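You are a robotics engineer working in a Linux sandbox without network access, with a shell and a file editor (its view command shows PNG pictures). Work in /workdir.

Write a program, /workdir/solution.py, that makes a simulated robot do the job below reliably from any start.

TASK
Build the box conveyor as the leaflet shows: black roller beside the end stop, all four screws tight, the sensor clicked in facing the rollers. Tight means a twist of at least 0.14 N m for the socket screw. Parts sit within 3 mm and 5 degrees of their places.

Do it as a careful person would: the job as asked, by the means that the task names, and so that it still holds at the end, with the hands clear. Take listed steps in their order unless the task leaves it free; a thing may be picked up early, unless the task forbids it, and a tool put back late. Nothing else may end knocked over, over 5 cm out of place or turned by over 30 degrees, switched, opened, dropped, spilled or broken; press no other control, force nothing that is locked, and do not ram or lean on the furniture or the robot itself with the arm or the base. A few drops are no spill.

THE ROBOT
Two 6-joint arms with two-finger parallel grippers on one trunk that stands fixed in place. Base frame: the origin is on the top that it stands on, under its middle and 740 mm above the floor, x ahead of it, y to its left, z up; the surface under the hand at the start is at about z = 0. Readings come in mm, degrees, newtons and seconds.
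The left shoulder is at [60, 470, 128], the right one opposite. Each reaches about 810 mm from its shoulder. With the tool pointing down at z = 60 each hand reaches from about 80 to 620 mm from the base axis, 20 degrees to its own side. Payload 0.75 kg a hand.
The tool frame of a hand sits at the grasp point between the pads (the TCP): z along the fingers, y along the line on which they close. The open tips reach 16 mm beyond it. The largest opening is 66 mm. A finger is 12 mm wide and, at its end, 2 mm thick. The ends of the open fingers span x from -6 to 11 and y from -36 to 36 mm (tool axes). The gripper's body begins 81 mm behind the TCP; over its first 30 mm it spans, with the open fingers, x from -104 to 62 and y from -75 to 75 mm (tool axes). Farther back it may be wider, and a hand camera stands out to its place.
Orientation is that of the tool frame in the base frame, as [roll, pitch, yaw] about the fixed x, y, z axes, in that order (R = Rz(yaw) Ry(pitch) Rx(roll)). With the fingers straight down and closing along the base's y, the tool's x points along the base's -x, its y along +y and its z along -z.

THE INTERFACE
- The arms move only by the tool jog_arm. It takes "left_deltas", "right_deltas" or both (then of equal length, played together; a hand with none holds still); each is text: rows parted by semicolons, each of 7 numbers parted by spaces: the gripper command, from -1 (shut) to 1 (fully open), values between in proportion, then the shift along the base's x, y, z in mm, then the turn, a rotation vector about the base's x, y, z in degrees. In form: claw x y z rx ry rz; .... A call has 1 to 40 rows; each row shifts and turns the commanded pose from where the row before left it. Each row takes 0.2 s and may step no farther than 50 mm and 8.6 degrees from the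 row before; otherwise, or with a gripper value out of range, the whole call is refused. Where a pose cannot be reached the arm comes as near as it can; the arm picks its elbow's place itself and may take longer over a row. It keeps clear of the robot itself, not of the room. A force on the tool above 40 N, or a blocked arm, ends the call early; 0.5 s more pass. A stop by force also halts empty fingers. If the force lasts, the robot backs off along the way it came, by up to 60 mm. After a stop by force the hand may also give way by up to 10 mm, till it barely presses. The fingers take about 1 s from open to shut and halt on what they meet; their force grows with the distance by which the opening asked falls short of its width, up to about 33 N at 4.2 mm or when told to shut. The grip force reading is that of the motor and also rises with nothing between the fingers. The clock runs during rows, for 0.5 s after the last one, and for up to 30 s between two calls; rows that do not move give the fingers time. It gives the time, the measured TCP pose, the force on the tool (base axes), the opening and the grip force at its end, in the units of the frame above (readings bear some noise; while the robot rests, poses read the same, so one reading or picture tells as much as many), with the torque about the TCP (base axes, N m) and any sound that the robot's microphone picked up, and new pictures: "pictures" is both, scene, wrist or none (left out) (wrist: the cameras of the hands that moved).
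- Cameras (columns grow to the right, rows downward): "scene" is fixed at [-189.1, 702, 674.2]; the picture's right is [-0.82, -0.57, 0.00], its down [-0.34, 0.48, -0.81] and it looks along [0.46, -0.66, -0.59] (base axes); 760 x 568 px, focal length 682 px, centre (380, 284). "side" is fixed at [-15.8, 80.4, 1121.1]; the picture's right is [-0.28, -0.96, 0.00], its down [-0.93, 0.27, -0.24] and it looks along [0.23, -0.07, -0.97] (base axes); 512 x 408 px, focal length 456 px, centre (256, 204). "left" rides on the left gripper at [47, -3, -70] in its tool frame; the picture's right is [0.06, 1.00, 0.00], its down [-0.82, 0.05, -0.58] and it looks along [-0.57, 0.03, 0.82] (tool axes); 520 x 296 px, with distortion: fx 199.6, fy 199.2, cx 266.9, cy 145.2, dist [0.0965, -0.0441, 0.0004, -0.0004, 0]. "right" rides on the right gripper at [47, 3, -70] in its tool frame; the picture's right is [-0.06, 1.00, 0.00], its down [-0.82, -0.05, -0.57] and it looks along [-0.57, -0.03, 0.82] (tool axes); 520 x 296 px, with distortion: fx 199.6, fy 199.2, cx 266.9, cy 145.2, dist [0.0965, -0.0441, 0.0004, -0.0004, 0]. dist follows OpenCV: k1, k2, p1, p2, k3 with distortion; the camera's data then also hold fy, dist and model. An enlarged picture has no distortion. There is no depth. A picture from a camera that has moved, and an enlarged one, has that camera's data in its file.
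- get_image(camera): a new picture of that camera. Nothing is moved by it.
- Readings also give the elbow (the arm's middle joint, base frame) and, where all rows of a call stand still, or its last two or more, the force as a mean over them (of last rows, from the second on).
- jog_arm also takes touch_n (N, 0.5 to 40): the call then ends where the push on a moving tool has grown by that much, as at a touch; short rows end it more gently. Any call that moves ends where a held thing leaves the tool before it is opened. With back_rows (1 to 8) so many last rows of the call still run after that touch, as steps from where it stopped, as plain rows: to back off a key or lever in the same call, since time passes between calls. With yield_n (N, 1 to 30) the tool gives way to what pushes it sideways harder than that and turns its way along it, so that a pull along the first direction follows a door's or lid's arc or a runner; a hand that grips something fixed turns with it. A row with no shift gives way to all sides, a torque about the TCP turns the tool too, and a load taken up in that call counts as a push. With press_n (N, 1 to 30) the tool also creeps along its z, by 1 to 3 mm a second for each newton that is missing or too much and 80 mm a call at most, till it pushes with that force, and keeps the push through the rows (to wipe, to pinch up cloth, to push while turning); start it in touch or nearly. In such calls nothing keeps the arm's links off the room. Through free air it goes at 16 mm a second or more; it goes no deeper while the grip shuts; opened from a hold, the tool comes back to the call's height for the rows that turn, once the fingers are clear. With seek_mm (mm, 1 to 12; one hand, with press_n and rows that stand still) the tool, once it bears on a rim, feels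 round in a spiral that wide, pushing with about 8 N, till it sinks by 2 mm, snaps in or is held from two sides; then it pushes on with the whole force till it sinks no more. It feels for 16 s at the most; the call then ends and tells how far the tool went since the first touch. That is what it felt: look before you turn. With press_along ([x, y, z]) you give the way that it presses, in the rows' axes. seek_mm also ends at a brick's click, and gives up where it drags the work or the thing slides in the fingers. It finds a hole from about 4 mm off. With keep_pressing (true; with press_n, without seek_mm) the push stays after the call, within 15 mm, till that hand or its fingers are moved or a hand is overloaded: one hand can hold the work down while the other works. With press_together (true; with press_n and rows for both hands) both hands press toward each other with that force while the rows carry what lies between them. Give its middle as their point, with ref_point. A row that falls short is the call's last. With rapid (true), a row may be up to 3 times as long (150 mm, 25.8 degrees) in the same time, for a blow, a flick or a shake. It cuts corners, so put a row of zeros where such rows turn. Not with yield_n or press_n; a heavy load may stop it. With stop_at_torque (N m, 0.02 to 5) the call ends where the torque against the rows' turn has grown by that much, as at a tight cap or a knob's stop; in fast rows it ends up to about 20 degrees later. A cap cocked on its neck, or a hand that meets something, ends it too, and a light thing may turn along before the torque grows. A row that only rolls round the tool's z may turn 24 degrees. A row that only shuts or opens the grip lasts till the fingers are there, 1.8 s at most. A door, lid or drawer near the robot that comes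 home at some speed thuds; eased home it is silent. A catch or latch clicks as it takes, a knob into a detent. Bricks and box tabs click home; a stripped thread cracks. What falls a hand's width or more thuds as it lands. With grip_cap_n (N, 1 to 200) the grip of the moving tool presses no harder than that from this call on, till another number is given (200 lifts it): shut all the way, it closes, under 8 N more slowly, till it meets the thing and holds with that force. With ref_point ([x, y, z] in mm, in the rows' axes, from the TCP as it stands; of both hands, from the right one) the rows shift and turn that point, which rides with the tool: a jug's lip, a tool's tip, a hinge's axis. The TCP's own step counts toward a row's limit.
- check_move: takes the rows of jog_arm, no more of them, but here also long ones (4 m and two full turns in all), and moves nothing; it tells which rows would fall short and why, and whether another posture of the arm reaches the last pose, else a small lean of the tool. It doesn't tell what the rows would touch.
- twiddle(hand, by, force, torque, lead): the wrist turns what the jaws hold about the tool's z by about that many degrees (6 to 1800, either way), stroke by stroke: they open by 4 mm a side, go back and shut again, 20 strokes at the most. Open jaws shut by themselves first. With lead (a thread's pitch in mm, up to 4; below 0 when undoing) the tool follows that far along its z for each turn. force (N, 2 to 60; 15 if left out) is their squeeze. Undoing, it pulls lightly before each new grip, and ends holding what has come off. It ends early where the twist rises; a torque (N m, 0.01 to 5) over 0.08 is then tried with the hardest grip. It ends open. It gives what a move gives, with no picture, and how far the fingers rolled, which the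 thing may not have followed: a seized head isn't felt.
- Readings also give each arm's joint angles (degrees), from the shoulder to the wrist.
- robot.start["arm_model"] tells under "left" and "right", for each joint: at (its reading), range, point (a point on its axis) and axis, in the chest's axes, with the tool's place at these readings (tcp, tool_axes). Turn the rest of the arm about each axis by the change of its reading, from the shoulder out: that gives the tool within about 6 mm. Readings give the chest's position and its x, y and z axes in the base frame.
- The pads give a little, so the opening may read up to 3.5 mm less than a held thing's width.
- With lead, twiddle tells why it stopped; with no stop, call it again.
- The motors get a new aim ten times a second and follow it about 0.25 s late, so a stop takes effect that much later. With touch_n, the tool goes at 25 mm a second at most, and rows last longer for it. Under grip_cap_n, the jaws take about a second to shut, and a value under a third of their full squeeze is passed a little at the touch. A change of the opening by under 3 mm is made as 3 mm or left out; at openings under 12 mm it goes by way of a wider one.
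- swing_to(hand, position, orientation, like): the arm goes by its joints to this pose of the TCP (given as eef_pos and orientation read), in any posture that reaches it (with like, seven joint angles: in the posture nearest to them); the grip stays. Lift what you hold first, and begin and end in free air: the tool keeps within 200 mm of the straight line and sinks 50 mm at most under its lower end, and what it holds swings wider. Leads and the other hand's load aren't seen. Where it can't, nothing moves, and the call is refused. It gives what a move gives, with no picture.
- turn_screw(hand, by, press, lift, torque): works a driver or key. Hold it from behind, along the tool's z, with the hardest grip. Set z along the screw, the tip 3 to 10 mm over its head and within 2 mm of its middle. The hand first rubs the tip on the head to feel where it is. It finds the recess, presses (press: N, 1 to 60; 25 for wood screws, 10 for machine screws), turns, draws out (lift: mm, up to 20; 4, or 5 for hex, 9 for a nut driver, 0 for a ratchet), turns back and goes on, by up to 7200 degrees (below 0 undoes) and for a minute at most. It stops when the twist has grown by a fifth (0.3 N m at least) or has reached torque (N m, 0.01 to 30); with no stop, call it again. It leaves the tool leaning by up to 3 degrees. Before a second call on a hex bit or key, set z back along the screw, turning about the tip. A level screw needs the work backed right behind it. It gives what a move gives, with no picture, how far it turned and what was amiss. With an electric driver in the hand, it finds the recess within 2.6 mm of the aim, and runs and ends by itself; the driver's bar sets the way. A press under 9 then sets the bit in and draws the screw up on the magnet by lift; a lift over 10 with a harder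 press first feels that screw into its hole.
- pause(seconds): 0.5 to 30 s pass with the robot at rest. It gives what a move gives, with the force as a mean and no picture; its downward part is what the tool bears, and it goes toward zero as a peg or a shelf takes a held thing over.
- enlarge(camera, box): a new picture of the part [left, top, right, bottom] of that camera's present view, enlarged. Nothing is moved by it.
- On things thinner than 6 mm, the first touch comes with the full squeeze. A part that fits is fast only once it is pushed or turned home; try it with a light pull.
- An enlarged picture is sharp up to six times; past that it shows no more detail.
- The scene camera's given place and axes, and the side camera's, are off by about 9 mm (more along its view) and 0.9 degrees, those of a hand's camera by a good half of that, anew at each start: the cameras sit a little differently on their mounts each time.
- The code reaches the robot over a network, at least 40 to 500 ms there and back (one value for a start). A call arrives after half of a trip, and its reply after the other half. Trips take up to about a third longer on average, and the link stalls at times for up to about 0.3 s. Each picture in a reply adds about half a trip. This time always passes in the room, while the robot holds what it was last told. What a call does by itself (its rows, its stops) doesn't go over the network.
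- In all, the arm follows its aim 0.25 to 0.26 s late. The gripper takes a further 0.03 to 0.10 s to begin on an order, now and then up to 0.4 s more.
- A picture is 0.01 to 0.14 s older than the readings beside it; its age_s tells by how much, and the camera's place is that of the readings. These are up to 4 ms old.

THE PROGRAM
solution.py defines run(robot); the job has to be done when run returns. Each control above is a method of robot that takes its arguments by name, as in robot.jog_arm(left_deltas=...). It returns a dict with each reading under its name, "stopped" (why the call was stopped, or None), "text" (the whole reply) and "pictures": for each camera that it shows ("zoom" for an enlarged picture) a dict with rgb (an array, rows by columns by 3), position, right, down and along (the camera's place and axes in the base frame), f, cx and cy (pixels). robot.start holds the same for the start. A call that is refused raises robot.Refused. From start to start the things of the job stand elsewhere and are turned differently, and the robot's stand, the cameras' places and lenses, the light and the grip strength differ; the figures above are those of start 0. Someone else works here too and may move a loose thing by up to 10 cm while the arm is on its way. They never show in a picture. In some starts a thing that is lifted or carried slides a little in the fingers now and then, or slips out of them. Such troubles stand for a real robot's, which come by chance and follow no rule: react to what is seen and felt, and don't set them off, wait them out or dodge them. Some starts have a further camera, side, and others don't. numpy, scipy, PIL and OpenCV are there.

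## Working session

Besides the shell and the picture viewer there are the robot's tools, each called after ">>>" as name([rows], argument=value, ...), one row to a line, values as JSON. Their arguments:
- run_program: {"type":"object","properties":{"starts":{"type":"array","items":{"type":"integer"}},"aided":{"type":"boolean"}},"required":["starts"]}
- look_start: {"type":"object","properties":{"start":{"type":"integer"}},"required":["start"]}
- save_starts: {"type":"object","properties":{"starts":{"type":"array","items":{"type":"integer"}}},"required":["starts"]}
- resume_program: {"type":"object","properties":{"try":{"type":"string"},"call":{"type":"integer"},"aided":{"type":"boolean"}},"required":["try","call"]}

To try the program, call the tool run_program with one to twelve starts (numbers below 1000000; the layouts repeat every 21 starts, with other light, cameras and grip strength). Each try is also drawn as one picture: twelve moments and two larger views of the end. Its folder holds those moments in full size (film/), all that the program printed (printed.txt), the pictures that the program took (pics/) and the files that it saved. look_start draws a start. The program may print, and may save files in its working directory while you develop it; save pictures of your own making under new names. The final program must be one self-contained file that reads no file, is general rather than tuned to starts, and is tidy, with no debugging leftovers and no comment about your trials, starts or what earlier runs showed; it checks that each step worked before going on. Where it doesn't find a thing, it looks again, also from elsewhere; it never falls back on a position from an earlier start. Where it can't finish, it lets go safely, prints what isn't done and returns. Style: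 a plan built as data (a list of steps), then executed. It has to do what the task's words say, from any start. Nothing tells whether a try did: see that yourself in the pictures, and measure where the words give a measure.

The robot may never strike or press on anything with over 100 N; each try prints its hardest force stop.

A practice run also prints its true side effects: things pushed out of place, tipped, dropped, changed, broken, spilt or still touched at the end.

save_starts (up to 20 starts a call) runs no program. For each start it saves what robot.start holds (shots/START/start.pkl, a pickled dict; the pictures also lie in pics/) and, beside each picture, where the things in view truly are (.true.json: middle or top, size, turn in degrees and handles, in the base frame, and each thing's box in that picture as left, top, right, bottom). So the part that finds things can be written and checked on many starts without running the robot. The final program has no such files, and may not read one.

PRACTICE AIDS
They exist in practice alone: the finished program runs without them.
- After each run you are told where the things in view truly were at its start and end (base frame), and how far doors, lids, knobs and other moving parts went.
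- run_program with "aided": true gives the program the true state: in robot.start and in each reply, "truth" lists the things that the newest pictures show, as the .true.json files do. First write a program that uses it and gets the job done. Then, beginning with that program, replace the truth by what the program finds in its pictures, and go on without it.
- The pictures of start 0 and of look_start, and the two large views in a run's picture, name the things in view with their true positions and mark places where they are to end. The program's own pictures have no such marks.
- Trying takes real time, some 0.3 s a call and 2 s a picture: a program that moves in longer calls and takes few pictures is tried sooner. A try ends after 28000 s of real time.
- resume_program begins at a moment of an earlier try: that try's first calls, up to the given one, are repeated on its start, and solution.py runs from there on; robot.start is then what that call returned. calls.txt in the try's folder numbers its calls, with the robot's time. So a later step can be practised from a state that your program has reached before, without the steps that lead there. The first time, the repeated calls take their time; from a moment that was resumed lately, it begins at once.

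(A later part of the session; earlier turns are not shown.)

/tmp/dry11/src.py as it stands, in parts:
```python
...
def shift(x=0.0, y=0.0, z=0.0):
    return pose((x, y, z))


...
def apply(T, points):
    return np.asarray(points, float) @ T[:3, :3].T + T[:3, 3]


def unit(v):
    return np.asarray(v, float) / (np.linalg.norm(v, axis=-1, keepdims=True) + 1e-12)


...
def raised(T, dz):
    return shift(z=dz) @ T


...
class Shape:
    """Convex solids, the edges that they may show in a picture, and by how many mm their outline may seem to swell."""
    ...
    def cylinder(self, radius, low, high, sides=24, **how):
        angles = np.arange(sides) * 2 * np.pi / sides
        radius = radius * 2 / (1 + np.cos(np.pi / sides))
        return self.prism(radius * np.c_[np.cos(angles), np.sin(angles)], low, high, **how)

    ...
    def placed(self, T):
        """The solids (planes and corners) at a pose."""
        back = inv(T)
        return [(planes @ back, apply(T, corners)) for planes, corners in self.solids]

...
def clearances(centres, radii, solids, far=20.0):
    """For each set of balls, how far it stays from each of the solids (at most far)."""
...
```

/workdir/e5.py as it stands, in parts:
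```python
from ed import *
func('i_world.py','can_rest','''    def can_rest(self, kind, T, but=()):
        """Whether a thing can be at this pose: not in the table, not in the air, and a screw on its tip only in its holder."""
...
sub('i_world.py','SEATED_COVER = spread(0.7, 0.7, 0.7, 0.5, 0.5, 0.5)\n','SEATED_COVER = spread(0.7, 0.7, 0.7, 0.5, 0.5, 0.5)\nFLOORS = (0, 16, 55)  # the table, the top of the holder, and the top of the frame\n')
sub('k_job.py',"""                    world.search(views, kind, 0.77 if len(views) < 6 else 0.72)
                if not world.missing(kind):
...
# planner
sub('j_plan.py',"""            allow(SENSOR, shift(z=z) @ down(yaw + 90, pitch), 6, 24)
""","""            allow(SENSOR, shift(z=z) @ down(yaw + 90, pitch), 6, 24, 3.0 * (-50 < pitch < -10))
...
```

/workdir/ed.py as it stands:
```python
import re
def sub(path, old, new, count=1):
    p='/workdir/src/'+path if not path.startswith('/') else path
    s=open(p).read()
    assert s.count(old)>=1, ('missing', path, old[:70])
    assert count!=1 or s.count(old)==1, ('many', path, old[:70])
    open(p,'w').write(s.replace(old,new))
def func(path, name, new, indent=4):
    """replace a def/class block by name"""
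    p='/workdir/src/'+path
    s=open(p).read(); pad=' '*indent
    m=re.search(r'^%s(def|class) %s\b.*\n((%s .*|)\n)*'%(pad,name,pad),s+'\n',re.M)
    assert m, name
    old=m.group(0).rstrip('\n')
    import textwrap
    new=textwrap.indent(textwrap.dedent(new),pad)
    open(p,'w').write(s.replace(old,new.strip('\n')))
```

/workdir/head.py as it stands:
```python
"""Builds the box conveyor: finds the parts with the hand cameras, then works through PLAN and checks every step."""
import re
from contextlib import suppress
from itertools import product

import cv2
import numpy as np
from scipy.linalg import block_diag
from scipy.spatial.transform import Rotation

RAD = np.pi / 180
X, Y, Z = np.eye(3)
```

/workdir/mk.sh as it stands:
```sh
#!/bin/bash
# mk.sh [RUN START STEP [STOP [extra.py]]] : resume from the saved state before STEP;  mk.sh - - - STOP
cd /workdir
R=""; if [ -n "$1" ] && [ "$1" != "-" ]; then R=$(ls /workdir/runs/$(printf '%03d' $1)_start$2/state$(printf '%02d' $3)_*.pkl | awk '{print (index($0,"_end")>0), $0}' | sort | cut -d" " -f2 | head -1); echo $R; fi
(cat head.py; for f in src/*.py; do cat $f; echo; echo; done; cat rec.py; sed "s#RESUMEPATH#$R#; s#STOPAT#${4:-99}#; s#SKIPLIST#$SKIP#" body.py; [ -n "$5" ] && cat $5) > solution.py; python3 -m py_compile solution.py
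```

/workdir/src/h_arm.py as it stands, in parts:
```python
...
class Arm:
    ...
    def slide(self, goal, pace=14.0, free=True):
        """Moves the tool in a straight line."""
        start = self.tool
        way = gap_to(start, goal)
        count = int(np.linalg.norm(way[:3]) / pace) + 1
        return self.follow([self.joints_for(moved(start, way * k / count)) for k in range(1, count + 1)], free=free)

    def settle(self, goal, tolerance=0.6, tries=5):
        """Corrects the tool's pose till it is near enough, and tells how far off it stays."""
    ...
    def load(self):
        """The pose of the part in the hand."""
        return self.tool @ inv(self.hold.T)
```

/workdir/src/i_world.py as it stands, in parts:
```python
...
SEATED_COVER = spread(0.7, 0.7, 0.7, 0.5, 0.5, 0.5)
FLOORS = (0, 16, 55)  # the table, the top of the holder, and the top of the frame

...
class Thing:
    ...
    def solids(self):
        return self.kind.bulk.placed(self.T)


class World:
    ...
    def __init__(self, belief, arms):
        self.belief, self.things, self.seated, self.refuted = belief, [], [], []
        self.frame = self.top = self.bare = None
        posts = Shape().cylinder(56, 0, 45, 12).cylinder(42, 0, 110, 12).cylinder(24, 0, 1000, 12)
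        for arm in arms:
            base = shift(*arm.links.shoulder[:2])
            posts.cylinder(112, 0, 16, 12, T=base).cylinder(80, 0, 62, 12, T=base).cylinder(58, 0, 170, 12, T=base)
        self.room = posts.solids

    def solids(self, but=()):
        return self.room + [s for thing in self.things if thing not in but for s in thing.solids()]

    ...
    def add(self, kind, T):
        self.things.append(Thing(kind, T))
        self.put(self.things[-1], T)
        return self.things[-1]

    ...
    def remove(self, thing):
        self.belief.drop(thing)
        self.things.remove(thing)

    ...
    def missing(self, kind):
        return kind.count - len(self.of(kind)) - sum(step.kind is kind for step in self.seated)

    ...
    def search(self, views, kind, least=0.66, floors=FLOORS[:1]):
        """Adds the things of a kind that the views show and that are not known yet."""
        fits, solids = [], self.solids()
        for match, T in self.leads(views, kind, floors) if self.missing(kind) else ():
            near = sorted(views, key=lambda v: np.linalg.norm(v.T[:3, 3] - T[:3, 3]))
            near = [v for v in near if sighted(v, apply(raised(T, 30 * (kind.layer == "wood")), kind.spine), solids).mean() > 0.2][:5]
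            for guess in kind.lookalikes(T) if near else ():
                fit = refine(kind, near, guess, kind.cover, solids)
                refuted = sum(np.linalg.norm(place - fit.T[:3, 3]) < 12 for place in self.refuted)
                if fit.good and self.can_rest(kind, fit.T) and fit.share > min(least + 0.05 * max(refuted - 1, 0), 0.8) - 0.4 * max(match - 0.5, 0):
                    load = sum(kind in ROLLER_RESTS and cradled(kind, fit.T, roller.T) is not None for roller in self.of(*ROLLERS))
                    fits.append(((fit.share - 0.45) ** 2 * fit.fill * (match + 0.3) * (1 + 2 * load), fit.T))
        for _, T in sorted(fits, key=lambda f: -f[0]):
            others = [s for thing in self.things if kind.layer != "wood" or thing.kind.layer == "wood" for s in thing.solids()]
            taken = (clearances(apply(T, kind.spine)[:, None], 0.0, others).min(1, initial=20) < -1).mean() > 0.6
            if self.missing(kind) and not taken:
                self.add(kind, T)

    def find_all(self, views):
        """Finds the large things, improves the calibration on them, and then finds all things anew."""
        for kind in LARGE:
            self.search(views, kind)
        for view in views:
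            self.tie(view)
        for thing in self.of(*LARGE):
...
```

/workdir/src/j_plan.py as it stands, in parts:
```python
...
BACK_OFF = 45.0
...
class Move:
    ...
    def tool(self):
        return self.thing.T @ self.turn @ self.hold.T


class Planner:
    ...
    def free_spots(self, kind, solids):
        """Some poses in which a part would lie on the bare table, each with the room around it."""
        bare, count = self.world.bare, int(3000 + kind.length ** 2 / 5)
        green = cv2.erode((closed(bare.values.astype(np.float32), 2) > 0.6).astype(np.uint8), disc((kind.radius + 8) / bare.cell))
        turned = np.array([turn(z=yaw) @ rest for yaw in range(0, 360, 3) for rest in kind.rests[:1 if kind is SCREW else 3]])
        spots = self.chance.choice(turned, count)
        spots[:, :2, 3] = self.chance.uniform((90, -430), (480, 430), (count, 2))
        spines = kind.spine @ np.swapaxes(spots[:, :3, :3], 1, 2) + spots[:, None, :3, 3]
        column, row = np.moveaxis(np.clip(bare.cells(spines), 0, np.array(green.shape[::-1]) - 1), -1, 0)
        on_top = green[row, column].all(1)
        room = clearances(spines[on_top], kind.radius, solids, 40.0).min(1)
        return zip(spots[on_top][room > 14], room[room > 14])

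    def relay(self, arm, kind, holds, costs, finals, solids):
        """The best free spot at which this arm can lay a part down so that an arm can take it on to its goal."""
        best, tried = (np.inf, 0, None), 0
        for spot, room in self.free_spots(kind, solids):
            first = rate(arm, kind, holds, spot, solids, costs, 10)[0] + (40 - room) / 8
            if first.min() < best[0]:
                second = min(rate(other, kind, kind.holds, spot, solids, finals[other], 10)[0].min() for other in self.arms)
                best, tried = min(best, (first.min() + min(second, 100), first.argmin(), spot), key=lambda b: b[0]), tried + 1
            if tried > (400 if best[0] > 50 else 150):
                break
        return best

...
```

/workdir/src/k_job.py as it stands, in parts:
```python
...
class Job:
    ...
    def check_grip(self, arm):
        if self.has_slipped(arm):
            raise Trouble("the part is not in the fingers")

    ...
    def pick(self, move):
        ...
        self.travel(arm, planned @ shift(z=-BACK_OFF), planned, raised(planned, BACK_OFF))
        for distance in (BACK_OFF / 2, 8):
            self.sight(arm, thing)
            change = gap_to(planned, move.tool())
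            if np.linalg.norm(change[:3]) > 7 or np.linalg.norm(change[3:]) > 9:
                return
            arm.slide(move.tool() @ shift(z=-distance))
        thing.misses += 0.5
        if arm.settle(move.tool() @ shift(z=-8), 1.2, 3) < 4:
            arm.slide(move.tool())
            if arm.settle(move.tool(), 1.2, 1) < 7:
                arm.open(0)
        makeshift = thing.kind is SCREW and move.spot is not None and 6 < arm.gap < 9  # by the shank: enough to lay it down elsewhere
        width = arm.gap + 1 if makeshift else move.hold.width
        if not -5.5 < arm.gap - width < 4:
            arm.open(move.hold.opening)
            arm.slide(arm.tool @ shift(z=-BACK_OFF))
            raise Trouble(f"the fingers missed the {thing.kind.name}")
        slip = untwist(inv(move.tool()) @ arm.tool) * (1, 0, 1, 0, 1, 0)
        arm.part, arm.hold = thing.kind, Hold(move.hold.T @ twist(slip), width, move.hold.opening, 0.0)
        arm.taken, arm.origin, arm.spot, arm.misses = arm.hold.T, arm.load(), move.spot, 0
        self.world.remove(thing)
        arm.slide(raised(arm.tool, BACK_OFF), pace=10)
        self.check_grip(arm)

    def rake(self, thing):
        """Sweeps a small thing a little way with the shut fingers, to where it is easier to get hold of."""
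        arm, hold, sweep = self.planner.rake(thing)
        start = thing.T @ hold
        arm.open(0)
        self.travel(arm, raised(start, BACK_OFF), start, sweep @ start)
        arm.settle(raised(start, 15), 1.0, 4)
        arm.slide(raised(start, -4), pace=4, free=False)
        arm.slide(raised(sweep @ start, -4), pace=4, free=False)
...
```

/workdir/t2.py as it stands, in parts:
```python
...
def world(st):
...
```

```bash
cd /workdir && cat > /tmp/e1.py <<'EOF'
from ed import *
sub('k_job.py', """        if arm.settle(move.tool() @ shift(z=-8), 1.2, 3) < 4:
            arm.slide(move.tool())
            if arm.settle(move.tool(), 1.2, 1) < 7:
""", """        tolerance = 1.2 if thing.kind.length < 60 else 2.4
        if arm.settle(move.tool() @ shift(z=-8), tolerance, 3) < 3 + tolerance:
            arm.slide(move.tool())
            if arm.settle(move.tool(), tolerance, 1) < 7:
""")
sub('k_job.py', """        self.world.remove(thing)
        arm.slide(raised(arm.tool, BACK_OFF), pace=10)
        self.check_grip(arm)
""", """        self.world.remove(thing)
        self.lift(arm)

    def lift(self, arm):
        \"\"\"Lifts the part that has been gripped; one that lies under the rim of the trunk's foot is drawn out first.\"\"\"
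        nearest = min(apply(arm.load(), arm.part.spine) * (1, 1, 0), key=np.linalg.norm)
        under = TRUNK_RIM + arm.part.radius + 5 - np.linalg.norm(nearest)
        if under > 0:
            arm.slide(shift(*under * unit(nearest) + 2 * Z) @ arm.tool, pace=4, free=False)
        arm.slide(raised(arm.tool, BACK_OFF), pace=10)
        self.check_grip(arm)
""")
sub('i_world.py', "posts = Shape().cylinder(56, 0, 45, 12)", "posts = Shape().cylinder(TRUNK_RIM, 0, 45, 12)")
sub('i_world.py', """FLOORS = (0, 16, 55)""", """TRUNK_RIM = 56.0
FLOORS = (0, 16, 55)""")
sub('i_world.py', """        for _, T in sorted(fits, key=lambda f: -f[0]):
            others = [s for thing in self.things if kind.layer != "wood" or thing.kind.layer == "wood" for s in thing.solids()]
            taken = (clearances(apply(T, kind.spine)[:, None], 0.0, others).min(1, initial=20) < -1).mean() > 0.6
            if self.missing(kind) and not taken:
                self.add(kind, T)
""", """        for _, T in sorted(fits, key=lambda f: -f[0]):
            if self.missing(kind) and not self.taken(kind, T):
                self.add(kind, T)

    def taken(self, kind, T):
        \"\"\"Whether this place is filled by a known thing, or nearly by a seated part of the same kind.\"\"\"
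        others = [s for thing in self.things if kind.layer != "wood" or thing.kind.layer == "wood" for s in thing.solids()]
        twins = [s for step in self.seated if step.kind is kind for s in kind.bulk.placed(self.frame.T @ step.seat)]
        points = apply(T, kind.spine)[:, None]
        room = np.hstack([clearances(points, -1.0, others), clearances(points, 0.7 * kind.radius, twins)])
        return (room.min(1, initial=20) < 0).mean() > 0.6
""")
sub('j_plan.py', """        room = clearances(spines[on_top], kind.radius, solids, 40.0).min(1)
        return zip(spots[on_top][room > 14], room[room > 14])
""", """        room = clearances(spines[on_top], kind.radius, solids, 40.0).min(1)
        costs = (40 - room) / 8 + (100 - clearances(spines[on_top], kind.radius, self.world.room, 100.0).min(1)) / 25
        return zip(spots[on_top][room > 14], costs[room > 14])
""")
sub('j_plan.py', "each with the room around it.", "each with a cost for how cramped it is there.")
sub('j_plan.py', "for spot, room in self.free_spots(kind, solids):", "for spot, cramped in self.free_spots(kind, solids):")
sub('j_plan.py', "costs, 10)[0] + (40 - room) / 8", "costs, 10)[0] + cramped")
EOF
PYTHONPATH=. python3 /tmp/e1.py; ./mk.sh 40 42 10 11
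```

```text
/workdir/runs/040_start42/state10_370.pkl
```

>>> resume_program(try="040_start42", call=370, aided=true)

```text
start 42: the program ran to its end; ended at 593 s after 41 calls; force stops 0; side effects: none; picture: runs/041_start42/film.png
truly, at the start (base frame, mm): steel roller middle [296.0, 390.0, 14.0], turned 140.0 degrees; steel roller middle [126.0, 277.0, 22.0], turned -57.0 degrees; steel roller middle [152.0, 236.0, 22.0], turned -57.0 degrees; steel roller middle [178.0, 196.0, 22.0], turned -57.0 degrees; steel roller middle [430.0, 322.0, 18.0], turned -44.0 degrees; steel roller middle [426.0, 233.0, 22.0], turned -91.0 degrees; brake roller middle [426.0, 185.0, 22.0], turned -91.0 degrees; guide rail middle [253.0, -51.0, 13.0], turned -86.0 degrees; guide rail middle [423.0, -235.0, 17.0], turned 97.0 degrees; end stop middle [352.0, -367.0, 16.0], turned -165.0 degrees; socket screw middle [107.0, -245.0, 5.0], turned -143.0 degrees; socket screw middle [242.0, -274.0, 5.0], turned -145.0 degrees; socket screw middle [258.0, -453.0, 18.0], turned -94.0 degrees; socket screw middle [255.0, -491.0, 18.0], turned -94.0 degrees; box sensor middle [395.0, -466.0, 11.0], turned -73.0 degrees; rail rest middle [414.0, -91.0, 6.0], turned -93.0 degrees
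truly, at the end (base frame, mm): steel roller middle [253.0, -115.0, 40.0], turned -90.0 degrees; steel roller middle [253.0, 35.0, 40.0], turned -90.0 degrees; steel roller middle [253.0, 85.0, 40.0], turned -90.0 degrees; steel roller middle [252.0, -65.0, 40.0], turned -90.0 degrees; steel roller middle [254.0, -165.0, 40.0], turned -90.0 degrees; steel roller middle [253.0, -15.0, 40.0], turned 90.0 degrees; brake roller middle [254.0, -215.0, 40.0], turned 90.0 degrees; guide rail middle [184.0, -65.0, 57.0], turned -90.0 degrees; guide rail middle [322.0, -65.0, 57.0], turned -90.0 degrees; end stop middle [352.0, -367.0, 16.0], turned -165.0 degrees; socket screw middle [107.0, -245.0, 5.0], turned -143.0 degrees; socket screw middle [242.0, -274.0, 5.0], turned -145.0 degrees; socket screw middle [258.0, -453.0, 18.0], turned -94.0 degrees; socket screw middle [255.0, -491.0, 18.0], turned -94.0 degrees; box sensor middle [395.0, -466.0, 11.0], turned -73.0 degrees; rail rest middle [414.0, -91.0, 6.0], turned -93.0 degrees
64
```

```bash
cd /workdir; wc -l head.py tail.py src/*.py; cat tail.py; cat mk.sh
```

```text
    14 head.py
     9 tail.py
    84 src/a_geom.py
   127 src/b_shape.py
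   217 src/c_view.py
    78 src/d_links.py
    89 src/e_belief.py
   180 src/f_parts.py
    98 src/g_eye.py
   182 src/h_arm.py
   301 src/i_world.py
   239 src/j_plan.py
   541 src/k_job.py
  2159 total
def run(robot):
    job = Job(robot)
    for k, step in enumerate(PLAN):
        if not job.do(step):
            for last in GIVING_UP:
                job.do(last)
            print("Not done:", ", ".join(left.name for left in PLAN[k:]))
            return
    print("The conveyor is built.")
#!/bin/bash
# mk.sh [RUN START STEP [STOP [extra.py]]] : resume from the saved state before STEP;  mk.sh - - - STOP
cd /workdir
R=""; if [ -n "$1" ] && [ "$1" != "-" ]; then R=$(ls /workdir/runs/$(printf '%03d' $1)_start$2/state$(printf '%02d' $3)_*.pkl | awk '{print (index($0,"_end")>0), $0}' | sort | cut -d" " -f2 | head -1); echo $R; fi
(cat head.py; for f in src/*.py; do cat $f; echo; echo; done; cat rec.py; sed "s#RESUMEPATH#$R#; s#STOPAT#${4:-99}#; s#SKIPLIST#$SKIP#" body.py; [ -n "$5" ] && cat $5) > solution.py; python3 -m py_compile solution.py
```

```bash
cd /workdir; cat src/k_job.py
```

```text
# ---------------------------------------------------------------- the job

# Places for looking, given for the left hand: x, y, z, yaw and pitch.
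SURVEY = [(330, 130, 235, 0, 0), (370, 130, 215, 70, -10), (350, 130, 215, -80, 10), (200, 130, 215, -80, 0), (220, 130, 215, 0, 20),
          (200, 150, 215, 80, 0), (300, 400, 215, 80, 0), (300, 400, 215, 0, 20), (300, 400, 215, -80, 0), (390, 400, 215, 0, 0)]
PARKING = (300, 410, 225, 0, 0)
FINGER_BOX, PIXELS_PER_MM = (150, 70, 400, 200), 3.5
IN_HAND_COVER = spread(3, 0.5, 2, 1.0, 4, 1.0)
SLIP_COVER = spread(4, 0.6, 4, 1.5, 9, 1.5)
PADS = np.array(list(product((-2, 2, 6), [0], (4, 8, 12, 15))), float)
TIGHT, HEAD = 0.14, 11.7  # the twist asked of a screw, and the opening that the fingers read on its head


def station(arm, x, y, z, yaw, pitch):
    return shift(x, arm.sign * y, z) @ down(arm.sign * yaw, pitch)


class Job:
    def __init__(self, robot):
        self.robot, self.sounds, belief = robot, [], Belief()
        self.arms = [Arm(robot, side, belief, self.sounds) for side in ("left", "right")]
        self.world = World(belief, self.arms)
        self.planner = Planner(self.world, self.arms)
        self.last_seen, self.lost, self.hunts, self.holder_moved = np.array([300.0, 0.0, 0.0]), False, 0, False

    # ---- moving and looking

    def travel(self, arm, goal, *beyond):
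        """Takes a hand to a goal, if it can also go on from there through the poses beyond."""
        for other in self.arms:
            if other is not arm:
                self.park(other)
        route = self.planner.route(arm, goal)
        arm.check(route + [arm.joints_for(T) for T in beyond])
        arm.follow(route)

    def park(self, arm):
        goal = station(arm, *PARKING)
        if np.linalg.norm(gap_to(arm.tool, goal)[:3]) > 40:
            arm.follow(self.planner.route(arm, goal))

    def pictures(self, arm, *focus):
        """A wide view, and a close one of each set of points."""
        views = [arm.eye.view(arm.picture(), arm.gap)]
        for points in focus:
            pixels = np.clip(views[0].project(points), 0, views[0].size)
            half = np.maximum(np.ptp(pixels, axis=0) / 2 + 14, (52, 36))
            middle = np.clip((pixels.min(0) + pixels.max(0)) / 2 + (5, -2), half, views[0].size - half)
            if half[0] < 170 and half[1] < 140:
                f = PIXELS_PER_MM * np.linalg.norm(np.mean(points, 0) - views[0].T[:3, 3])
                views.append(arm.eye.view(shrunk(arm.picture(np.r_[middle - half, middle + half]), f), arm.gap))
        return views

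    def outlooks(self, arm):
        """Poses for looking about; for a second look they differ a little."""
        sway = np.array([20, 20, 0, 0, 0, 8]) * (self.hunts > 0)
        return [moved(station(arm, *place), self.planner.chance.uniform(-sway, sway)) for place in SURVEY]

    def survey(self):
        """Calibrates both hands on the frame and finds all things."""
        world, views = self.world, []
        for arm in self.arms:
            arm.open(WIDEST)
            pictures = []
            for goal in self.outlooks(arm):
                self.travel(arm, goal)
                pictures += [arm.picture()] if pictures else [arm.picture(FINGER_BOX), arm.picture()]
            arm.eye.tune(pictures[:5], arm.gap)
            own = [arm.eye.view(picture, arm.gap) for picture in pictures[1:]]
            if not any(world.find_frame([own[k] for k in order]) for order in ((2, 0, 4), (4, 3, 0), (3, 2, 1))):
                self.hunts += 1
                raise Trouble("the frame is not in sight")
            for k in (4, 3, 0, 1, 5, 7, 8, 9, 6):
                world.observe([own[k]], world.frame)
            views += own
        world.find_room([view.eye.correct(view) for view in views])
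        world.find_all(views)
        for kind in PARTS:
            if world.missing(kind):
                self.hunt(kind)

    def hunt(self, kind):
        """Looks for missing parts from other places, first from near where something was last seen."""
        world, views, self.lost, self.hunts = self.world, [], False, self.hunts + 1
        for arm in sorted(self.arms, key=lambda a: -a.sign * self.last_seen[1]):
            arm.open(WIDEST)
            for goal in sorted(self.outlooks(arm), key=lambda T: np.linalg.norm(T[:2, 3] - self.last_seen[:2])):
                self.travel(arm, goal)
                views += self.pictures(arm)
                world.tie(views[-1])
                if len(views) > 1:
                    world.search(views, kind, 0.77 if len(views) < 6 else 0.72, FLOORS[:1 if len(views) % 4 else 3])
                if not world.missing(kind):
                    return
        world.search(views, kind, 0.64, FLOORS)
        if kind in (SENSOR, END_STOP) and world.missing(kind):
            for _, T in sorted(world.leads(views, kind, FLOORS), key=lambda lead: -lead[0])[:1]:
                world.add(kind, T)

    def look_at(self, arm, thing):
        """Pictures of a thing from where the hand is; they also renew the frame's pose if they show it."""
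        views, frame = self.pictures(arm, np.vstack([corners for _, corners in thing.solids()])), self.world.frame
        if sighted(views[0], apply(raised(frame.T, WALL_TOP), frame.kind.spine), []).mean() > 0.3:
            self.world.observe(views[:1], frame)
        return views

    def approach(self, thing):
        """Brings a hand to where it has a good view of a thing, from another side each time; gives that arm."""
        solids, blockers, options = self.world.solids(), self.world.blockers([thing]), []
        for arm, yaw, pitch, far in product(self.arms, range(-180, 180, 15), (-25, 0, 25), (0, 1)):
            T = shift(*thing.T[:3, 3]) @ down(yaw, pitch) @ shift(z=-65 - 35 * far - thing.kind.radius)
            eye = (T @ arm.eye.mount)[:3, 3]
            covered = hidden(eye, apply(thing.T, thing.kind.spine), blockers).mean() + (thing.kind is SENSOR and not faces(thing.T, eye))
            cost = strain(arm, T) + 100 / max(room_for(arm, T[None], WIDEST, solids)[0], 0.1) + 20 * covered + 10 * far
            options.append((cost + abs(pitch - 25 * (thing.kind is SENSOR)) / 8 + self.planner.chance.uniform(0, 8), arm, T))
        _, arm, T = min(options, key=lambda option: option[0])
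        arm.open(WIDEST)
        self.travel(arm, T)
        return arm

    def sight(self, arm, thing):
        """Measures a loose thing from close by; if it is not there, looks for it round about."""
        world, views = self.world, self.look_at(arm, thing)
        if not world.confirm(views, thing):
            world.refuted.append(thing.T[:3, 3])
            world.remove(thing)
            world.search(views, thing.kind, 0.74, FLOORS)
            self.last_seen, self.lost = thing.T[:3, 3], True
            raise Trouble(f"the {thing.kind.name} is not where it was")

    def loaded(self):
        """The arm that holds a part, if any."""
        return next((arm for arm in self.arms if arm.part), None)

    def goal_of(self, kind):
        """Where the next part of a kind belongs."""
        return self.world.frame.T @ next(step.seat for step in PLAN if step.kind is kind and step not in self.world.seated)

    def has_slipped(self, arm):
        """Whether the part has left the fingers; if so, it may have dropped into its seat, or else has to be looked for."""
        if not arm.part or -5.5 < arm.gap - arm.hold.width < 4:
            return False
        if np.linalg.norm(gap_to(arm.load(), self.goal_of(arm.part))[:3]) < 50:
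            self.world.add(arm.part, self.goal_of(arm.part))
        self.last_seen, self.lost, arm.part = arm.tool[:3, 3], True, None
        return True

    def check_grip(self, arm):
        if self.has_slipped(arm):
            raise Trouble("the part is not in the fingers")

    def measure(self, arm, *focus):
        """Measures where the frame is and how the part sits in the fingers, allowing for a slip; tells whether it made the part out."""
        self.check_grip(arm)
        kind, to_part, taken = arm.part, adjoint(arm.hold.T @ shift(z=12)), arm.tool @ inv(arm.taken)
        views, blockers = self.pictures(arm, *focus), self.world.blockers()
        fit = kept = refine(kind, views, taken, to_part @ IN_HAND_COVER @ to_part.T, blockers, arm.load())
        if fit.share < (0.6 if kind in ROLLERS else 0.72):
            slips = [taken @ twist(to_part @ (x, 0, z, 0, pitch, 0)) for x, z, pitch in product((0, -8, 8), (0, 5, -7), (0, -15, 15))]
            fits = [refine(kind, views, T, to_part @ SLIP_COVER @ to_part.T, blockers) for T in slips]
            pinched = [f for f in fits if f.good and clearances(apply(arm.tool, PADS)[None], 0.0, kind.shape.placed(f.T)).min() < 0]
            fit = max([kept] + pinched, key=lambda f: f.score + 0.08 * kept.count * (f is kept))
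        if fit.good:
            sight = unit(fit.T[:3, 3] - views[0].T[:3, 3])
            doubt = 0.5 * (kind.length < 60) * sight @ (taken[:3, 3] - fit.T[:3, 3])  # the size of a small part says little of its distance
            arm.hold = Hold(inv(shift(*doubt * sight) @ fit.T) @ arm.tool, arm.hold.width, arm.hold.opening, 0.0)
            arm.taken = arm.taken if fit is kept else arm.hold.T
        self.world.observe(views, self.world.frame, blockers=kind.shape.placed(arm.load()))
        return fit.good

    # ---- picking and laying down

    def pick(self, move):
        """Takes a thing up, unless it turns out to lie elsewhere than was planned for."""
        arm, thing = move.arm, move.thing
        planned = move.tool()
        thing.misses += 0.5
        arm.open(move.hold.opening)
        self.travel(arm, planned @ shift(z=-BACK_OFF), planned, raised(planned, BACK_OFF))
        for distance in (BACK_OFF / 2, 8):
            self.sight(arm, thing)
            change = gap_to(planned, move.tool())
            if np.linalg.norm(change[:3]) > 7 or np.linalg.norm(change[3:]) > 9:
                return
            arm.slide(move.tool() @ shift(z=-distance))
        thing.misses += 0.5
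        tolerance = 1.2 if thing.kind.length < 60 else 2.4
        if arm.settle(move.tool() @ shift(z=-8), tolerance, 3) < 3 + tolerance:
            arm.slide(move.tool())
            if arm.settle(move.tool(), tolerance, 1) < 7:
                arm.open(0)
        makeshift = thing.kind is SCREW and move.spot is not None and 6 < arm.gap < 9  # by the shank: enough to lay it down elsewhere
        width = arm.gap + 1 if makeshift else move.hold.width
        if not -5.5 < arm.gap - width < 4:
            arm.open(move.hold.opening)
            arm.slide(arm.tool @ shift(z=-BACK_OFF))
            raise Trouble(f"the fingers missed the {thing.kind.name}")
        slip = untwist(inv(move.tool()) @ arm.tool) * (1, 0, 1, 0, 1, 0)
        arm.part, arm.hold = thing.kind, Hold(move.hold.T @ twist(slip), width, move.hold.opening, 0.0)
        arm.taken, arm.origin, arm.spot, arm.misses = arm.hold.T, arm.load(), move.spot, 0
        self.world.remove(thing)
        self.lift(arm)

    def lift(self, arm):
        """Lifts the part that has been gripped; one that lies under the rim of the trunk's foot is drawn out first."""
        nearest = min(apply(arm.load(), arm.part.spine) * (1, 1, 0), key=np.linalg.norm)
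        under = TRUNK_RIM + arm.part.radius + 5 - np.linalg.norm(nearest)
        if under > 0:
            arm.slide(shift(*under * unit(nearest) + 2 * Z) @ arm.tool, pace=4, free=False)
        arm.slide(raised(arm.tool, BACK_OFF), pace=10)
        self.check_grip(arm)

    def rake(self, thing):
        """Sweeps a small thing a little way with the shut fingers, to where it is easier to get hold of."""
        arm, hold, sweep = self.planner.rake(thing)
        start = thing.T @ hold
        arm.open(0)
        self.travel(arm, raised(start, BACK_OFF), start, sweep @ start)
        arm.settle(raised(start, 15), 1.0, 4)
        arm.slide(raised(start, -4), pace=4, free=False)
        arm.slide(raised(sweep @ start, -4), pace=4, free=False)
        arm.slide(raised(sweep @ start, BACK_OFF))
        self.world.put(thing, shift(*sweep[:3, 3] / 2) @ thing.T)
        thing.misses = 1
        self.sight(self.approach(thing), thing)

    def make_way(self, thing):
        """Draws the screw holder a little aside, once only, if it keeps the hands from a thing; tells whether it did."""
        holder = next(iter(self.world.of(HOLDER)), None)
        sweep = self.planner.way_aside(holder, thing) if holder and not self.holder_moved else None
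        if sweep is None:
            return False
        cost, arm, hold = self.planner.handiest(HOLDER, holder.T, self.world.solids())
        if not np.isfinite(cost):
            return False
        arm.open(hold.opening)
        self.travel(arm, holder.T @ hold.T @ shift(z=-BACK_OFF), holder.T @ hold.T, sweep @ holder.T @ hold.T)
        self.world.observe(self.pictures(arm), holder)
        arm.settle(holder.T @ hold.T @ shift(z=-15), 1.2, 3)
        arm.slide(holder.T @ hold.T)
        arm.open(0)
        if abs(arm.gap - hold.width) > 5:
            raise Trouble("the fingers missed the screw holder")
        self.holder_moved, thing.misses = True, 0
        arm.slide(sweep @ arm.tool, pace=4, free=False)
        self.world.put(holder, sweep @ holder.T)
        arm.open(hold.opening)
        arm.slide(arm.tool @ shift(z=-BACK_OFF))
        self.world.observe(self.pictures(arm), holder)
        return True

    def fetch(self, things, aside=False):
        """Takes up one of the things; one that offers no good hold is looked at closely, and then swept into the open."""
        move = self.planner.first_move(things, self.goal_of(things[0].kind), aside)
        thing = move.thing or min(things, key=lambda each: each.misses)
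        stubborn = thing.misses >= (2 if move.arm else 1) and self.world.lies_loose(thing)
        if move.arm and not stubborn and (thing.confirmed or thing.kind is not SENSOR):
            return self.pick(move)
        self.sight(self.approach(thing), thing)
        if not stubborn:
            thing.misses += move.arm is None
        elif not self.make_way(thing):
            self.rake(thing)

    def let_go(self, arm):
        """Opens the fingers and backs off; gives the thing that was held."""
        thing = self.world.add(arm.part, arm.load())
        arm.part = None
        arm.open(arm.hold.opening)
        arm.slide(arm.tool @ shift(z=-BACK_OFF / 2))
        arm.slide(arm.tool @ shift(z=-BACK_OFF / 2))
        return thing

    def landing(self, arm, T):
        """How the held part is best turned to come down at T, or None if it cannot."""
        costs, turns = rate(arm, arm.part, [arm.hold], T, self.world.solids())
        return turns[0] if np.isfinite(costs[0]) else None

    def lay_down(self, arm):
        """Lays the part on a free spot of the table from which it can be taken to its seat, or else back where it was."""
        kind, solids = arm.part, self.world.solids()
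        self.measure(arm, apply(arm.load(), kind.spine))
        turned = None if arm.spot is None else self.landing(arm, raised(arm.spot, 3))
        if turned is None:
            finals = self.planner.finals(kind, self.goal_of(kind), solids)
            arm.spot = self.planner.relay(arm, kind, [arm.hold], np.zeros(1), finals, solids)[2]
            turned = None if arm.spot is None else self.landing(arm, arm.spot)
        spot = arm.origin if turned is None else raised(arm.spot @ turned, -kind.lowest(arm.spot @ turned))
        self.travel(arm, raised(spot, BACK_OFF) @ arm.hold.T)
        self.measure(arm, apply(arm.load(), kind.spine))
        arm.slide(raised(spot, 8) @ arm.hold.T)
        arm.slide(raised(spot, -3) @ arm.hold.T, pace=4, free=False)
        arm.relax()
        self.sight(arm, self.let_go(arm))

    # ---- fitting parts

    def accept(self, arm, thing, step):
        """Looks whether a thing is home in the seat of a step, and if so counts it to the frame."""
        home = self.world.is_home(self.look_at(arm, thing), thing, step.seat)
        if home:
            self.world.build_in(thing, step)
        return home

    def insert(self, arm, step, turned):
        """Brings the held part into its seat; tells whether it is there when the hand has let go."""
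        kind, world = arm.part, self.world

        def aim(height, x=0.0, y=0.0):
            return raised(world.frame.T @ shift(x, y) @ step.seat, height) @ turned @ arm.hold.T

        def height():
            return (arm.load()[:3, 3] - (world.frame.T @ step.seat)[:3, 3])[2]

        def measure():
            return self.measure(arm, *[apply(world.frame.T @ step.seat, ends) for ends in kind.ends])

        arm.misses += 1
        self.travel(arm, aim(kind.above + 22))
        measure()
        arm.slide(aim(kind.above + 4))
        measure()
        arm.settle(aim(kind.above + 3), 0.8, 2)
        arm.slide(aim(kind.entry + 2), pace=6, free=False)
        probe, inside = kind.entry - 7, kind.entry - 4
        arm.slide(aim(probe), pace=4, free=False)
        for radius in (2.0, 3.5):
            if height() > inside:
                circle = [aim(probe, radius * np.cos(a), radius * np.sin(a)) for a in np.radians(np.arange(0, 406, 45))]
                arm.follow([arm.joints_for(T) for T in circle + [aim(probe)]], free=False)
        for _ in range(2):
            if height() < inside:
                arm.slide(aim(-4), pace=4, free=False)
                seen = measure()
                astray = np.abs(apply(arm.load(), kind.spine) - apply(world.frame.T @ step.seat @ turned, kind.spine))[:, :2].max()
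                if height() < kind.play and (kind is not SCREW or (seen and astray < 3)):
                    return self.accept(arm, self.let_go(arm), step)
        self.planner.failures[arm] += 1
        arm.slide(aim(kind.above + 10))
        return False

    def seat(self, step):
        """One move towards seating a part; tells whether it is seated."""
        kind, world = step.kind, self.world
        goal, arm = world.frame.T @ step.seat, self.loaded()
        if arm:
            turned = self.landing(arm, goal) if arm.spot is None and arm.misses < 3 else None
            return self.lay_down(arm) if turned is None else self.insert(arm, step, turned)
        if world.missing(kind) and (self.lost or not world.of(kind)):
            self.hunt(kind)
        if not world.of(kind):
            raise Trouble(f"no {kind.name} is in sight")
        astray = [thing for thing in world.of(kind) if np.linalg.norm(thing.T[:3, 3] - goal[:3, 3]) < 30]
        for thing in astray[:1]:
            for _ in range(2):
                arm = self.approach(thing)
                if self.accept(arm, thing, step):
                    return True
            self.sight(arm, thing)
        return self.fetch(astray or world.of(kind))

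    def reach_down(self, place, over, opening, yaws, pitches=(0,), roll=None):
        """Brings the handier arm over a place on the frame; gives it, and its pose with the fingers' ends there."""
        options, solids = [], self.world.solids([self.world.frame])
        for arm, yaw, pitch in product(self.arms, yaws, pitches):
            T = shift(*place[:3, 3]) @ down(yaw, pitch) @ shift(z=-16)
            tools = np.array([self.world.frame.T @ raised(T, dz) for dz in (0, over)])
            cost = strain(arm, tools).mean() + 30 / max(room_for(arm, tools, opening, solids).min(), 0.1) + abs(pitch) / 4
            cost += self.planner.failures[arm] * self.planner.chance.uniform(0, 4)
            options.append((cost + (0 if roll is None else abs(arm.links.joints(tools[0])[5] - roll) / 10), arm, T))
        _, arm, T = min(options, key=lambda option: option[0])
        self.planner.failures[arm] += 1
        arm.open(opening)
        self.travel(arm, raised(self.world.frame.T @ T, over))
        return arm, T

    def gauge(self, arm, step):
        """How far the head of a screw that has been set stands over the rail."""
        frame, halfway = self.world.frame, raised(step.seat, 4)
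        views = self.pictures(arm, np.vstack([corners for _, corners in SCREW.shape.placed(frame.T @ halfway)]))
        self.world.observe(views, frame)
        cover, blockers = spread(0.7, 0.7, 4, 2, 2, 0.01), self.world.blockers()
        fits = [refine(SCREW, views, frame.T @ halfway, cover, blockers, frame.T @ raised(step.seat, z)) for z in np.linspace(0, 8, 4)]
        fit = max(fits, key=lambda f: f.score)
        if not fit.good:
            self.world.take_out(step.after)
            raise Trouble("the screw cannot be made out in its hole")
        return (inv(frame.T @ step.seat) @ fit.T)[2, 3]

    def tighten(self, step):
        """Turns a screw in with the fingers; tells whether its head is down and has twice taken more than the twist asked."""
        frame = self.world.frame
        arm, T = self.reach_down(step.seat @ shift(z=6), 25, 21, range(-180, 180, 10), roll=-145)
        self.gauge(arm, step)
        arm.settle(raised(frame.T @ T, 12), 0.7, 3)
        arm.slide(raised(frame.T @ T, -3), pace=4, free=False)
        rail, sinking, proofs = arm.reading[2, 3], 1.0, 0
        arm.slide(raised(arm.tool, 16))
        for _ in range(16):
            out = self.gauge(arm, step)
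            if out < 1.3 and proofs >= 2:
                return True
            height, aside, turns = (1.8, 2.5, [12] * 24) if out < 1.3 else (out + 1.0, 1.5, [145] * 2)
            goal = frame.T @ T @ shift(-aside)
            goal = raised(goal, rail + height + sinking - arm.calibration.reading_for(goal)[2, 3])
            arm.settle(raised(goal, 6), 0.7, 3)
            arm.slide(goal, pace=4, free=False)
            arm.relax()
            arm.open(0)
            sinking += 0.6 * (rail + height - arm.reading[2, 3])
            roll = arm.q[5]
            twists = self.stroke(arm, turns) if abs(arm.gap - HEAD) < 2 else []
            proofs += sum(felt > TIGHT + 0.04 for felt in twists) >= 2 and arm.reading[2, 3] > rail + 0.3
            arm.open(21)
            arm.slide(raised(arm.tool, 14))
            arm.roll(roll - arm.q[5])
        return False

    def stroke(self, arm, turns):
        """Rolls the gripping hand till the fingers slip round the head, or off it; gives the twists felt."""
        twists = []
        try:
            for degrees in turns:
                if arm.gap > HEAD - 2 and sum(felt > TIGHT + 0.04 for felt in twists) < 3:
                    twists.append(arm.roll(degrees))
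        except Trouble:
            if arm.gap > HEAD - 2:
                raise
        return twists

    def snapped(self):
        """Whether the sensor has been heard to snap in, and not to pop out since."""
        return [sound for sound in self.sounds if sound in ("snap", "pop")][-1:] == ["snap"]

    def click(self, step):
        """Grips the sensor low down and pushes it straight into its socket, harder and harder; tells whether it is fast."""
        if self.snapped():
            return True
        frame = self.world.frame
        arm, T = self.reach_down(step.seat @ shift(z=-3), BACK_OFF, 52, (90, -90), (0, 4, -4, 8, -8, 14, -14, 20, -20))
        self.world.observe(self.pictures(arm), frame)
        arm.slide(raised(frame.T @ T, 25))
        self.world.observe(self.pictures(arm), frame)
        goal = frame.T @ T @ shift(-2.0)
        arm.settle(raised(goal, 8), 0.7, 3)
        arm.slide(goal, pace=4)
        arm.relax()
        try:
            arm.open(0)
            if abs(arm.gap - 23) > 2:
                self.world.take_out(step.after)
                raise Trouble("the sensor does not stand in its socket")
            q = arm.q
            for force in (5, 9, 13, 17, 22):
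                if not self.snapped():
                    arm.push(q, force)
            arm.relax()
        finally:
            arm.open(52)
        arm.slide(raised(goal, BACK_OFF))
        return self.snapped()

    def clear_frame(self, step):
        """One move towards taking out what lies in the frame; tells whether it is empty."""
        if self.loaded():
            return self.lay_down(self.loaded())
        for kind in [kind for kind in PARTS if self.lost and self.world.missing(kind)]:
            self.hunt(kind)
        for thing in self.world.of(*PARTS):
            points = apply(inv(self.world.frame.T) @ thing.T, thing.kind.spine)
            if ((np.abs(points[:, 0] - 10) < 180) & (np.abs(points[:, 1]) < 70)).any():
                return self.fetch([thing], aside=True)
        return True

    def find_things(self, step):
        self.survey()
        return True

    def rest(self, step):
        for arm in self.arms:
            self.park(arm)
        return True

    def recover(self):
        """After trouble: finds out what the hands still hold, and gets them clear."""
        for arm in self.arms:
            with suppress(Trouble, self.robot.Refused):
                if arm.part:
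                    arm.open(0)
                    if self.has_slipped(arm):
                        arm.open(arm.hold.opening)
                elif arm.opening == 0:
                    arm.open(arm.gap + 15)
                if arm.tool[2, 3] < 110:
                    arm.slide(arm.links.drawn_in(raised(arm.tool, BACK_OFF), 0))

    def do(self, step):
        """Works at a step till it is done, or till it has been tried too often."""
        self.planner.failures, self.hunts = dict.fromkeys(self.arms, 0), 0
        for _ in range(40):
            try:
                if self.hunts > 6 or (step.after and step.after not in self.world.seated and not self.do(step.after)):
                    break
                if step.action(self, step):
                    return True
            except (Trouble, self.robot.Refused) as trouble:
                print(f"{step.name}: {trouble}")
                self.recover()
        return False

    def put_away(self, step):
        """One move towards empty hands; tells whether they are empty."""
        arm = self.loaded()
        return self.lay_down(arm) if arm else True


class Step:
    """What to do, with which kind of part, where that belongs on the frame, and which step must have seated it."""

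    def __init__(self, name, action, kind=None, seat=None, after=None):
        self.name, self.action, self.kind, self.seat, self.after = name, action, kind, seat, after


def set_and_fasten(name, kind, seat, verb, action, depth):
    first = Step(f"set {name}", Job.seat, kind, raised(seat, depth))
    return first, Step(f"{verb} {name}", action, seat=seat, after=first)


HOLES = [shift(x, y, WALL_TOP + 8) for y in (RAIL_LINE, -RAIL_LINE) for x in (SCREW_AT, -SCREW_AT)]
PLAN = [
    Step("find the parts", Job.find_things),
    Step("clear the frame", Job.clear_frame),
    *[Step(f"seat steel roller {k + 1}", Job.seat, STEEL_ROLLER, shift(x, 0, 40) @ turn(z=90)) for k, x in enumerate(SLOTS[-2::-1])],
    Step("seat the black roller", Job.seat, BLACK_ROLLER, shift(SLOTS[-1], 0, 40) @ turn(z=90)),
    *[Step(f"seat rail {k + 1}", Job.seat, RAIL, shift(0, y, WALL_TOP + 7)) for k, y in enumerate((RAIL_LINE, -RAIL_LINE))],
    *[step for k, hole in enumerate(HOLES) for step in set_and_fasten(f"screw {k + 1}", SCREW, hole, "tighten", Job.tighten, 5)],
    Step("seat the end stop", Job.seat, END_STOP, shift(END_WALL, 0, END_WALL_TOP + 16) @ turn(z=90)),
    *set_and_fasten("the sensor", SENSOR, shift(*SOCKET, 66), "click in", Job.click, 1),
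    Step("take the hands away", Job.rest),
]
GIVING_UP = [Step("put down what is held", Job.put_away), PLAN[-1]]
```

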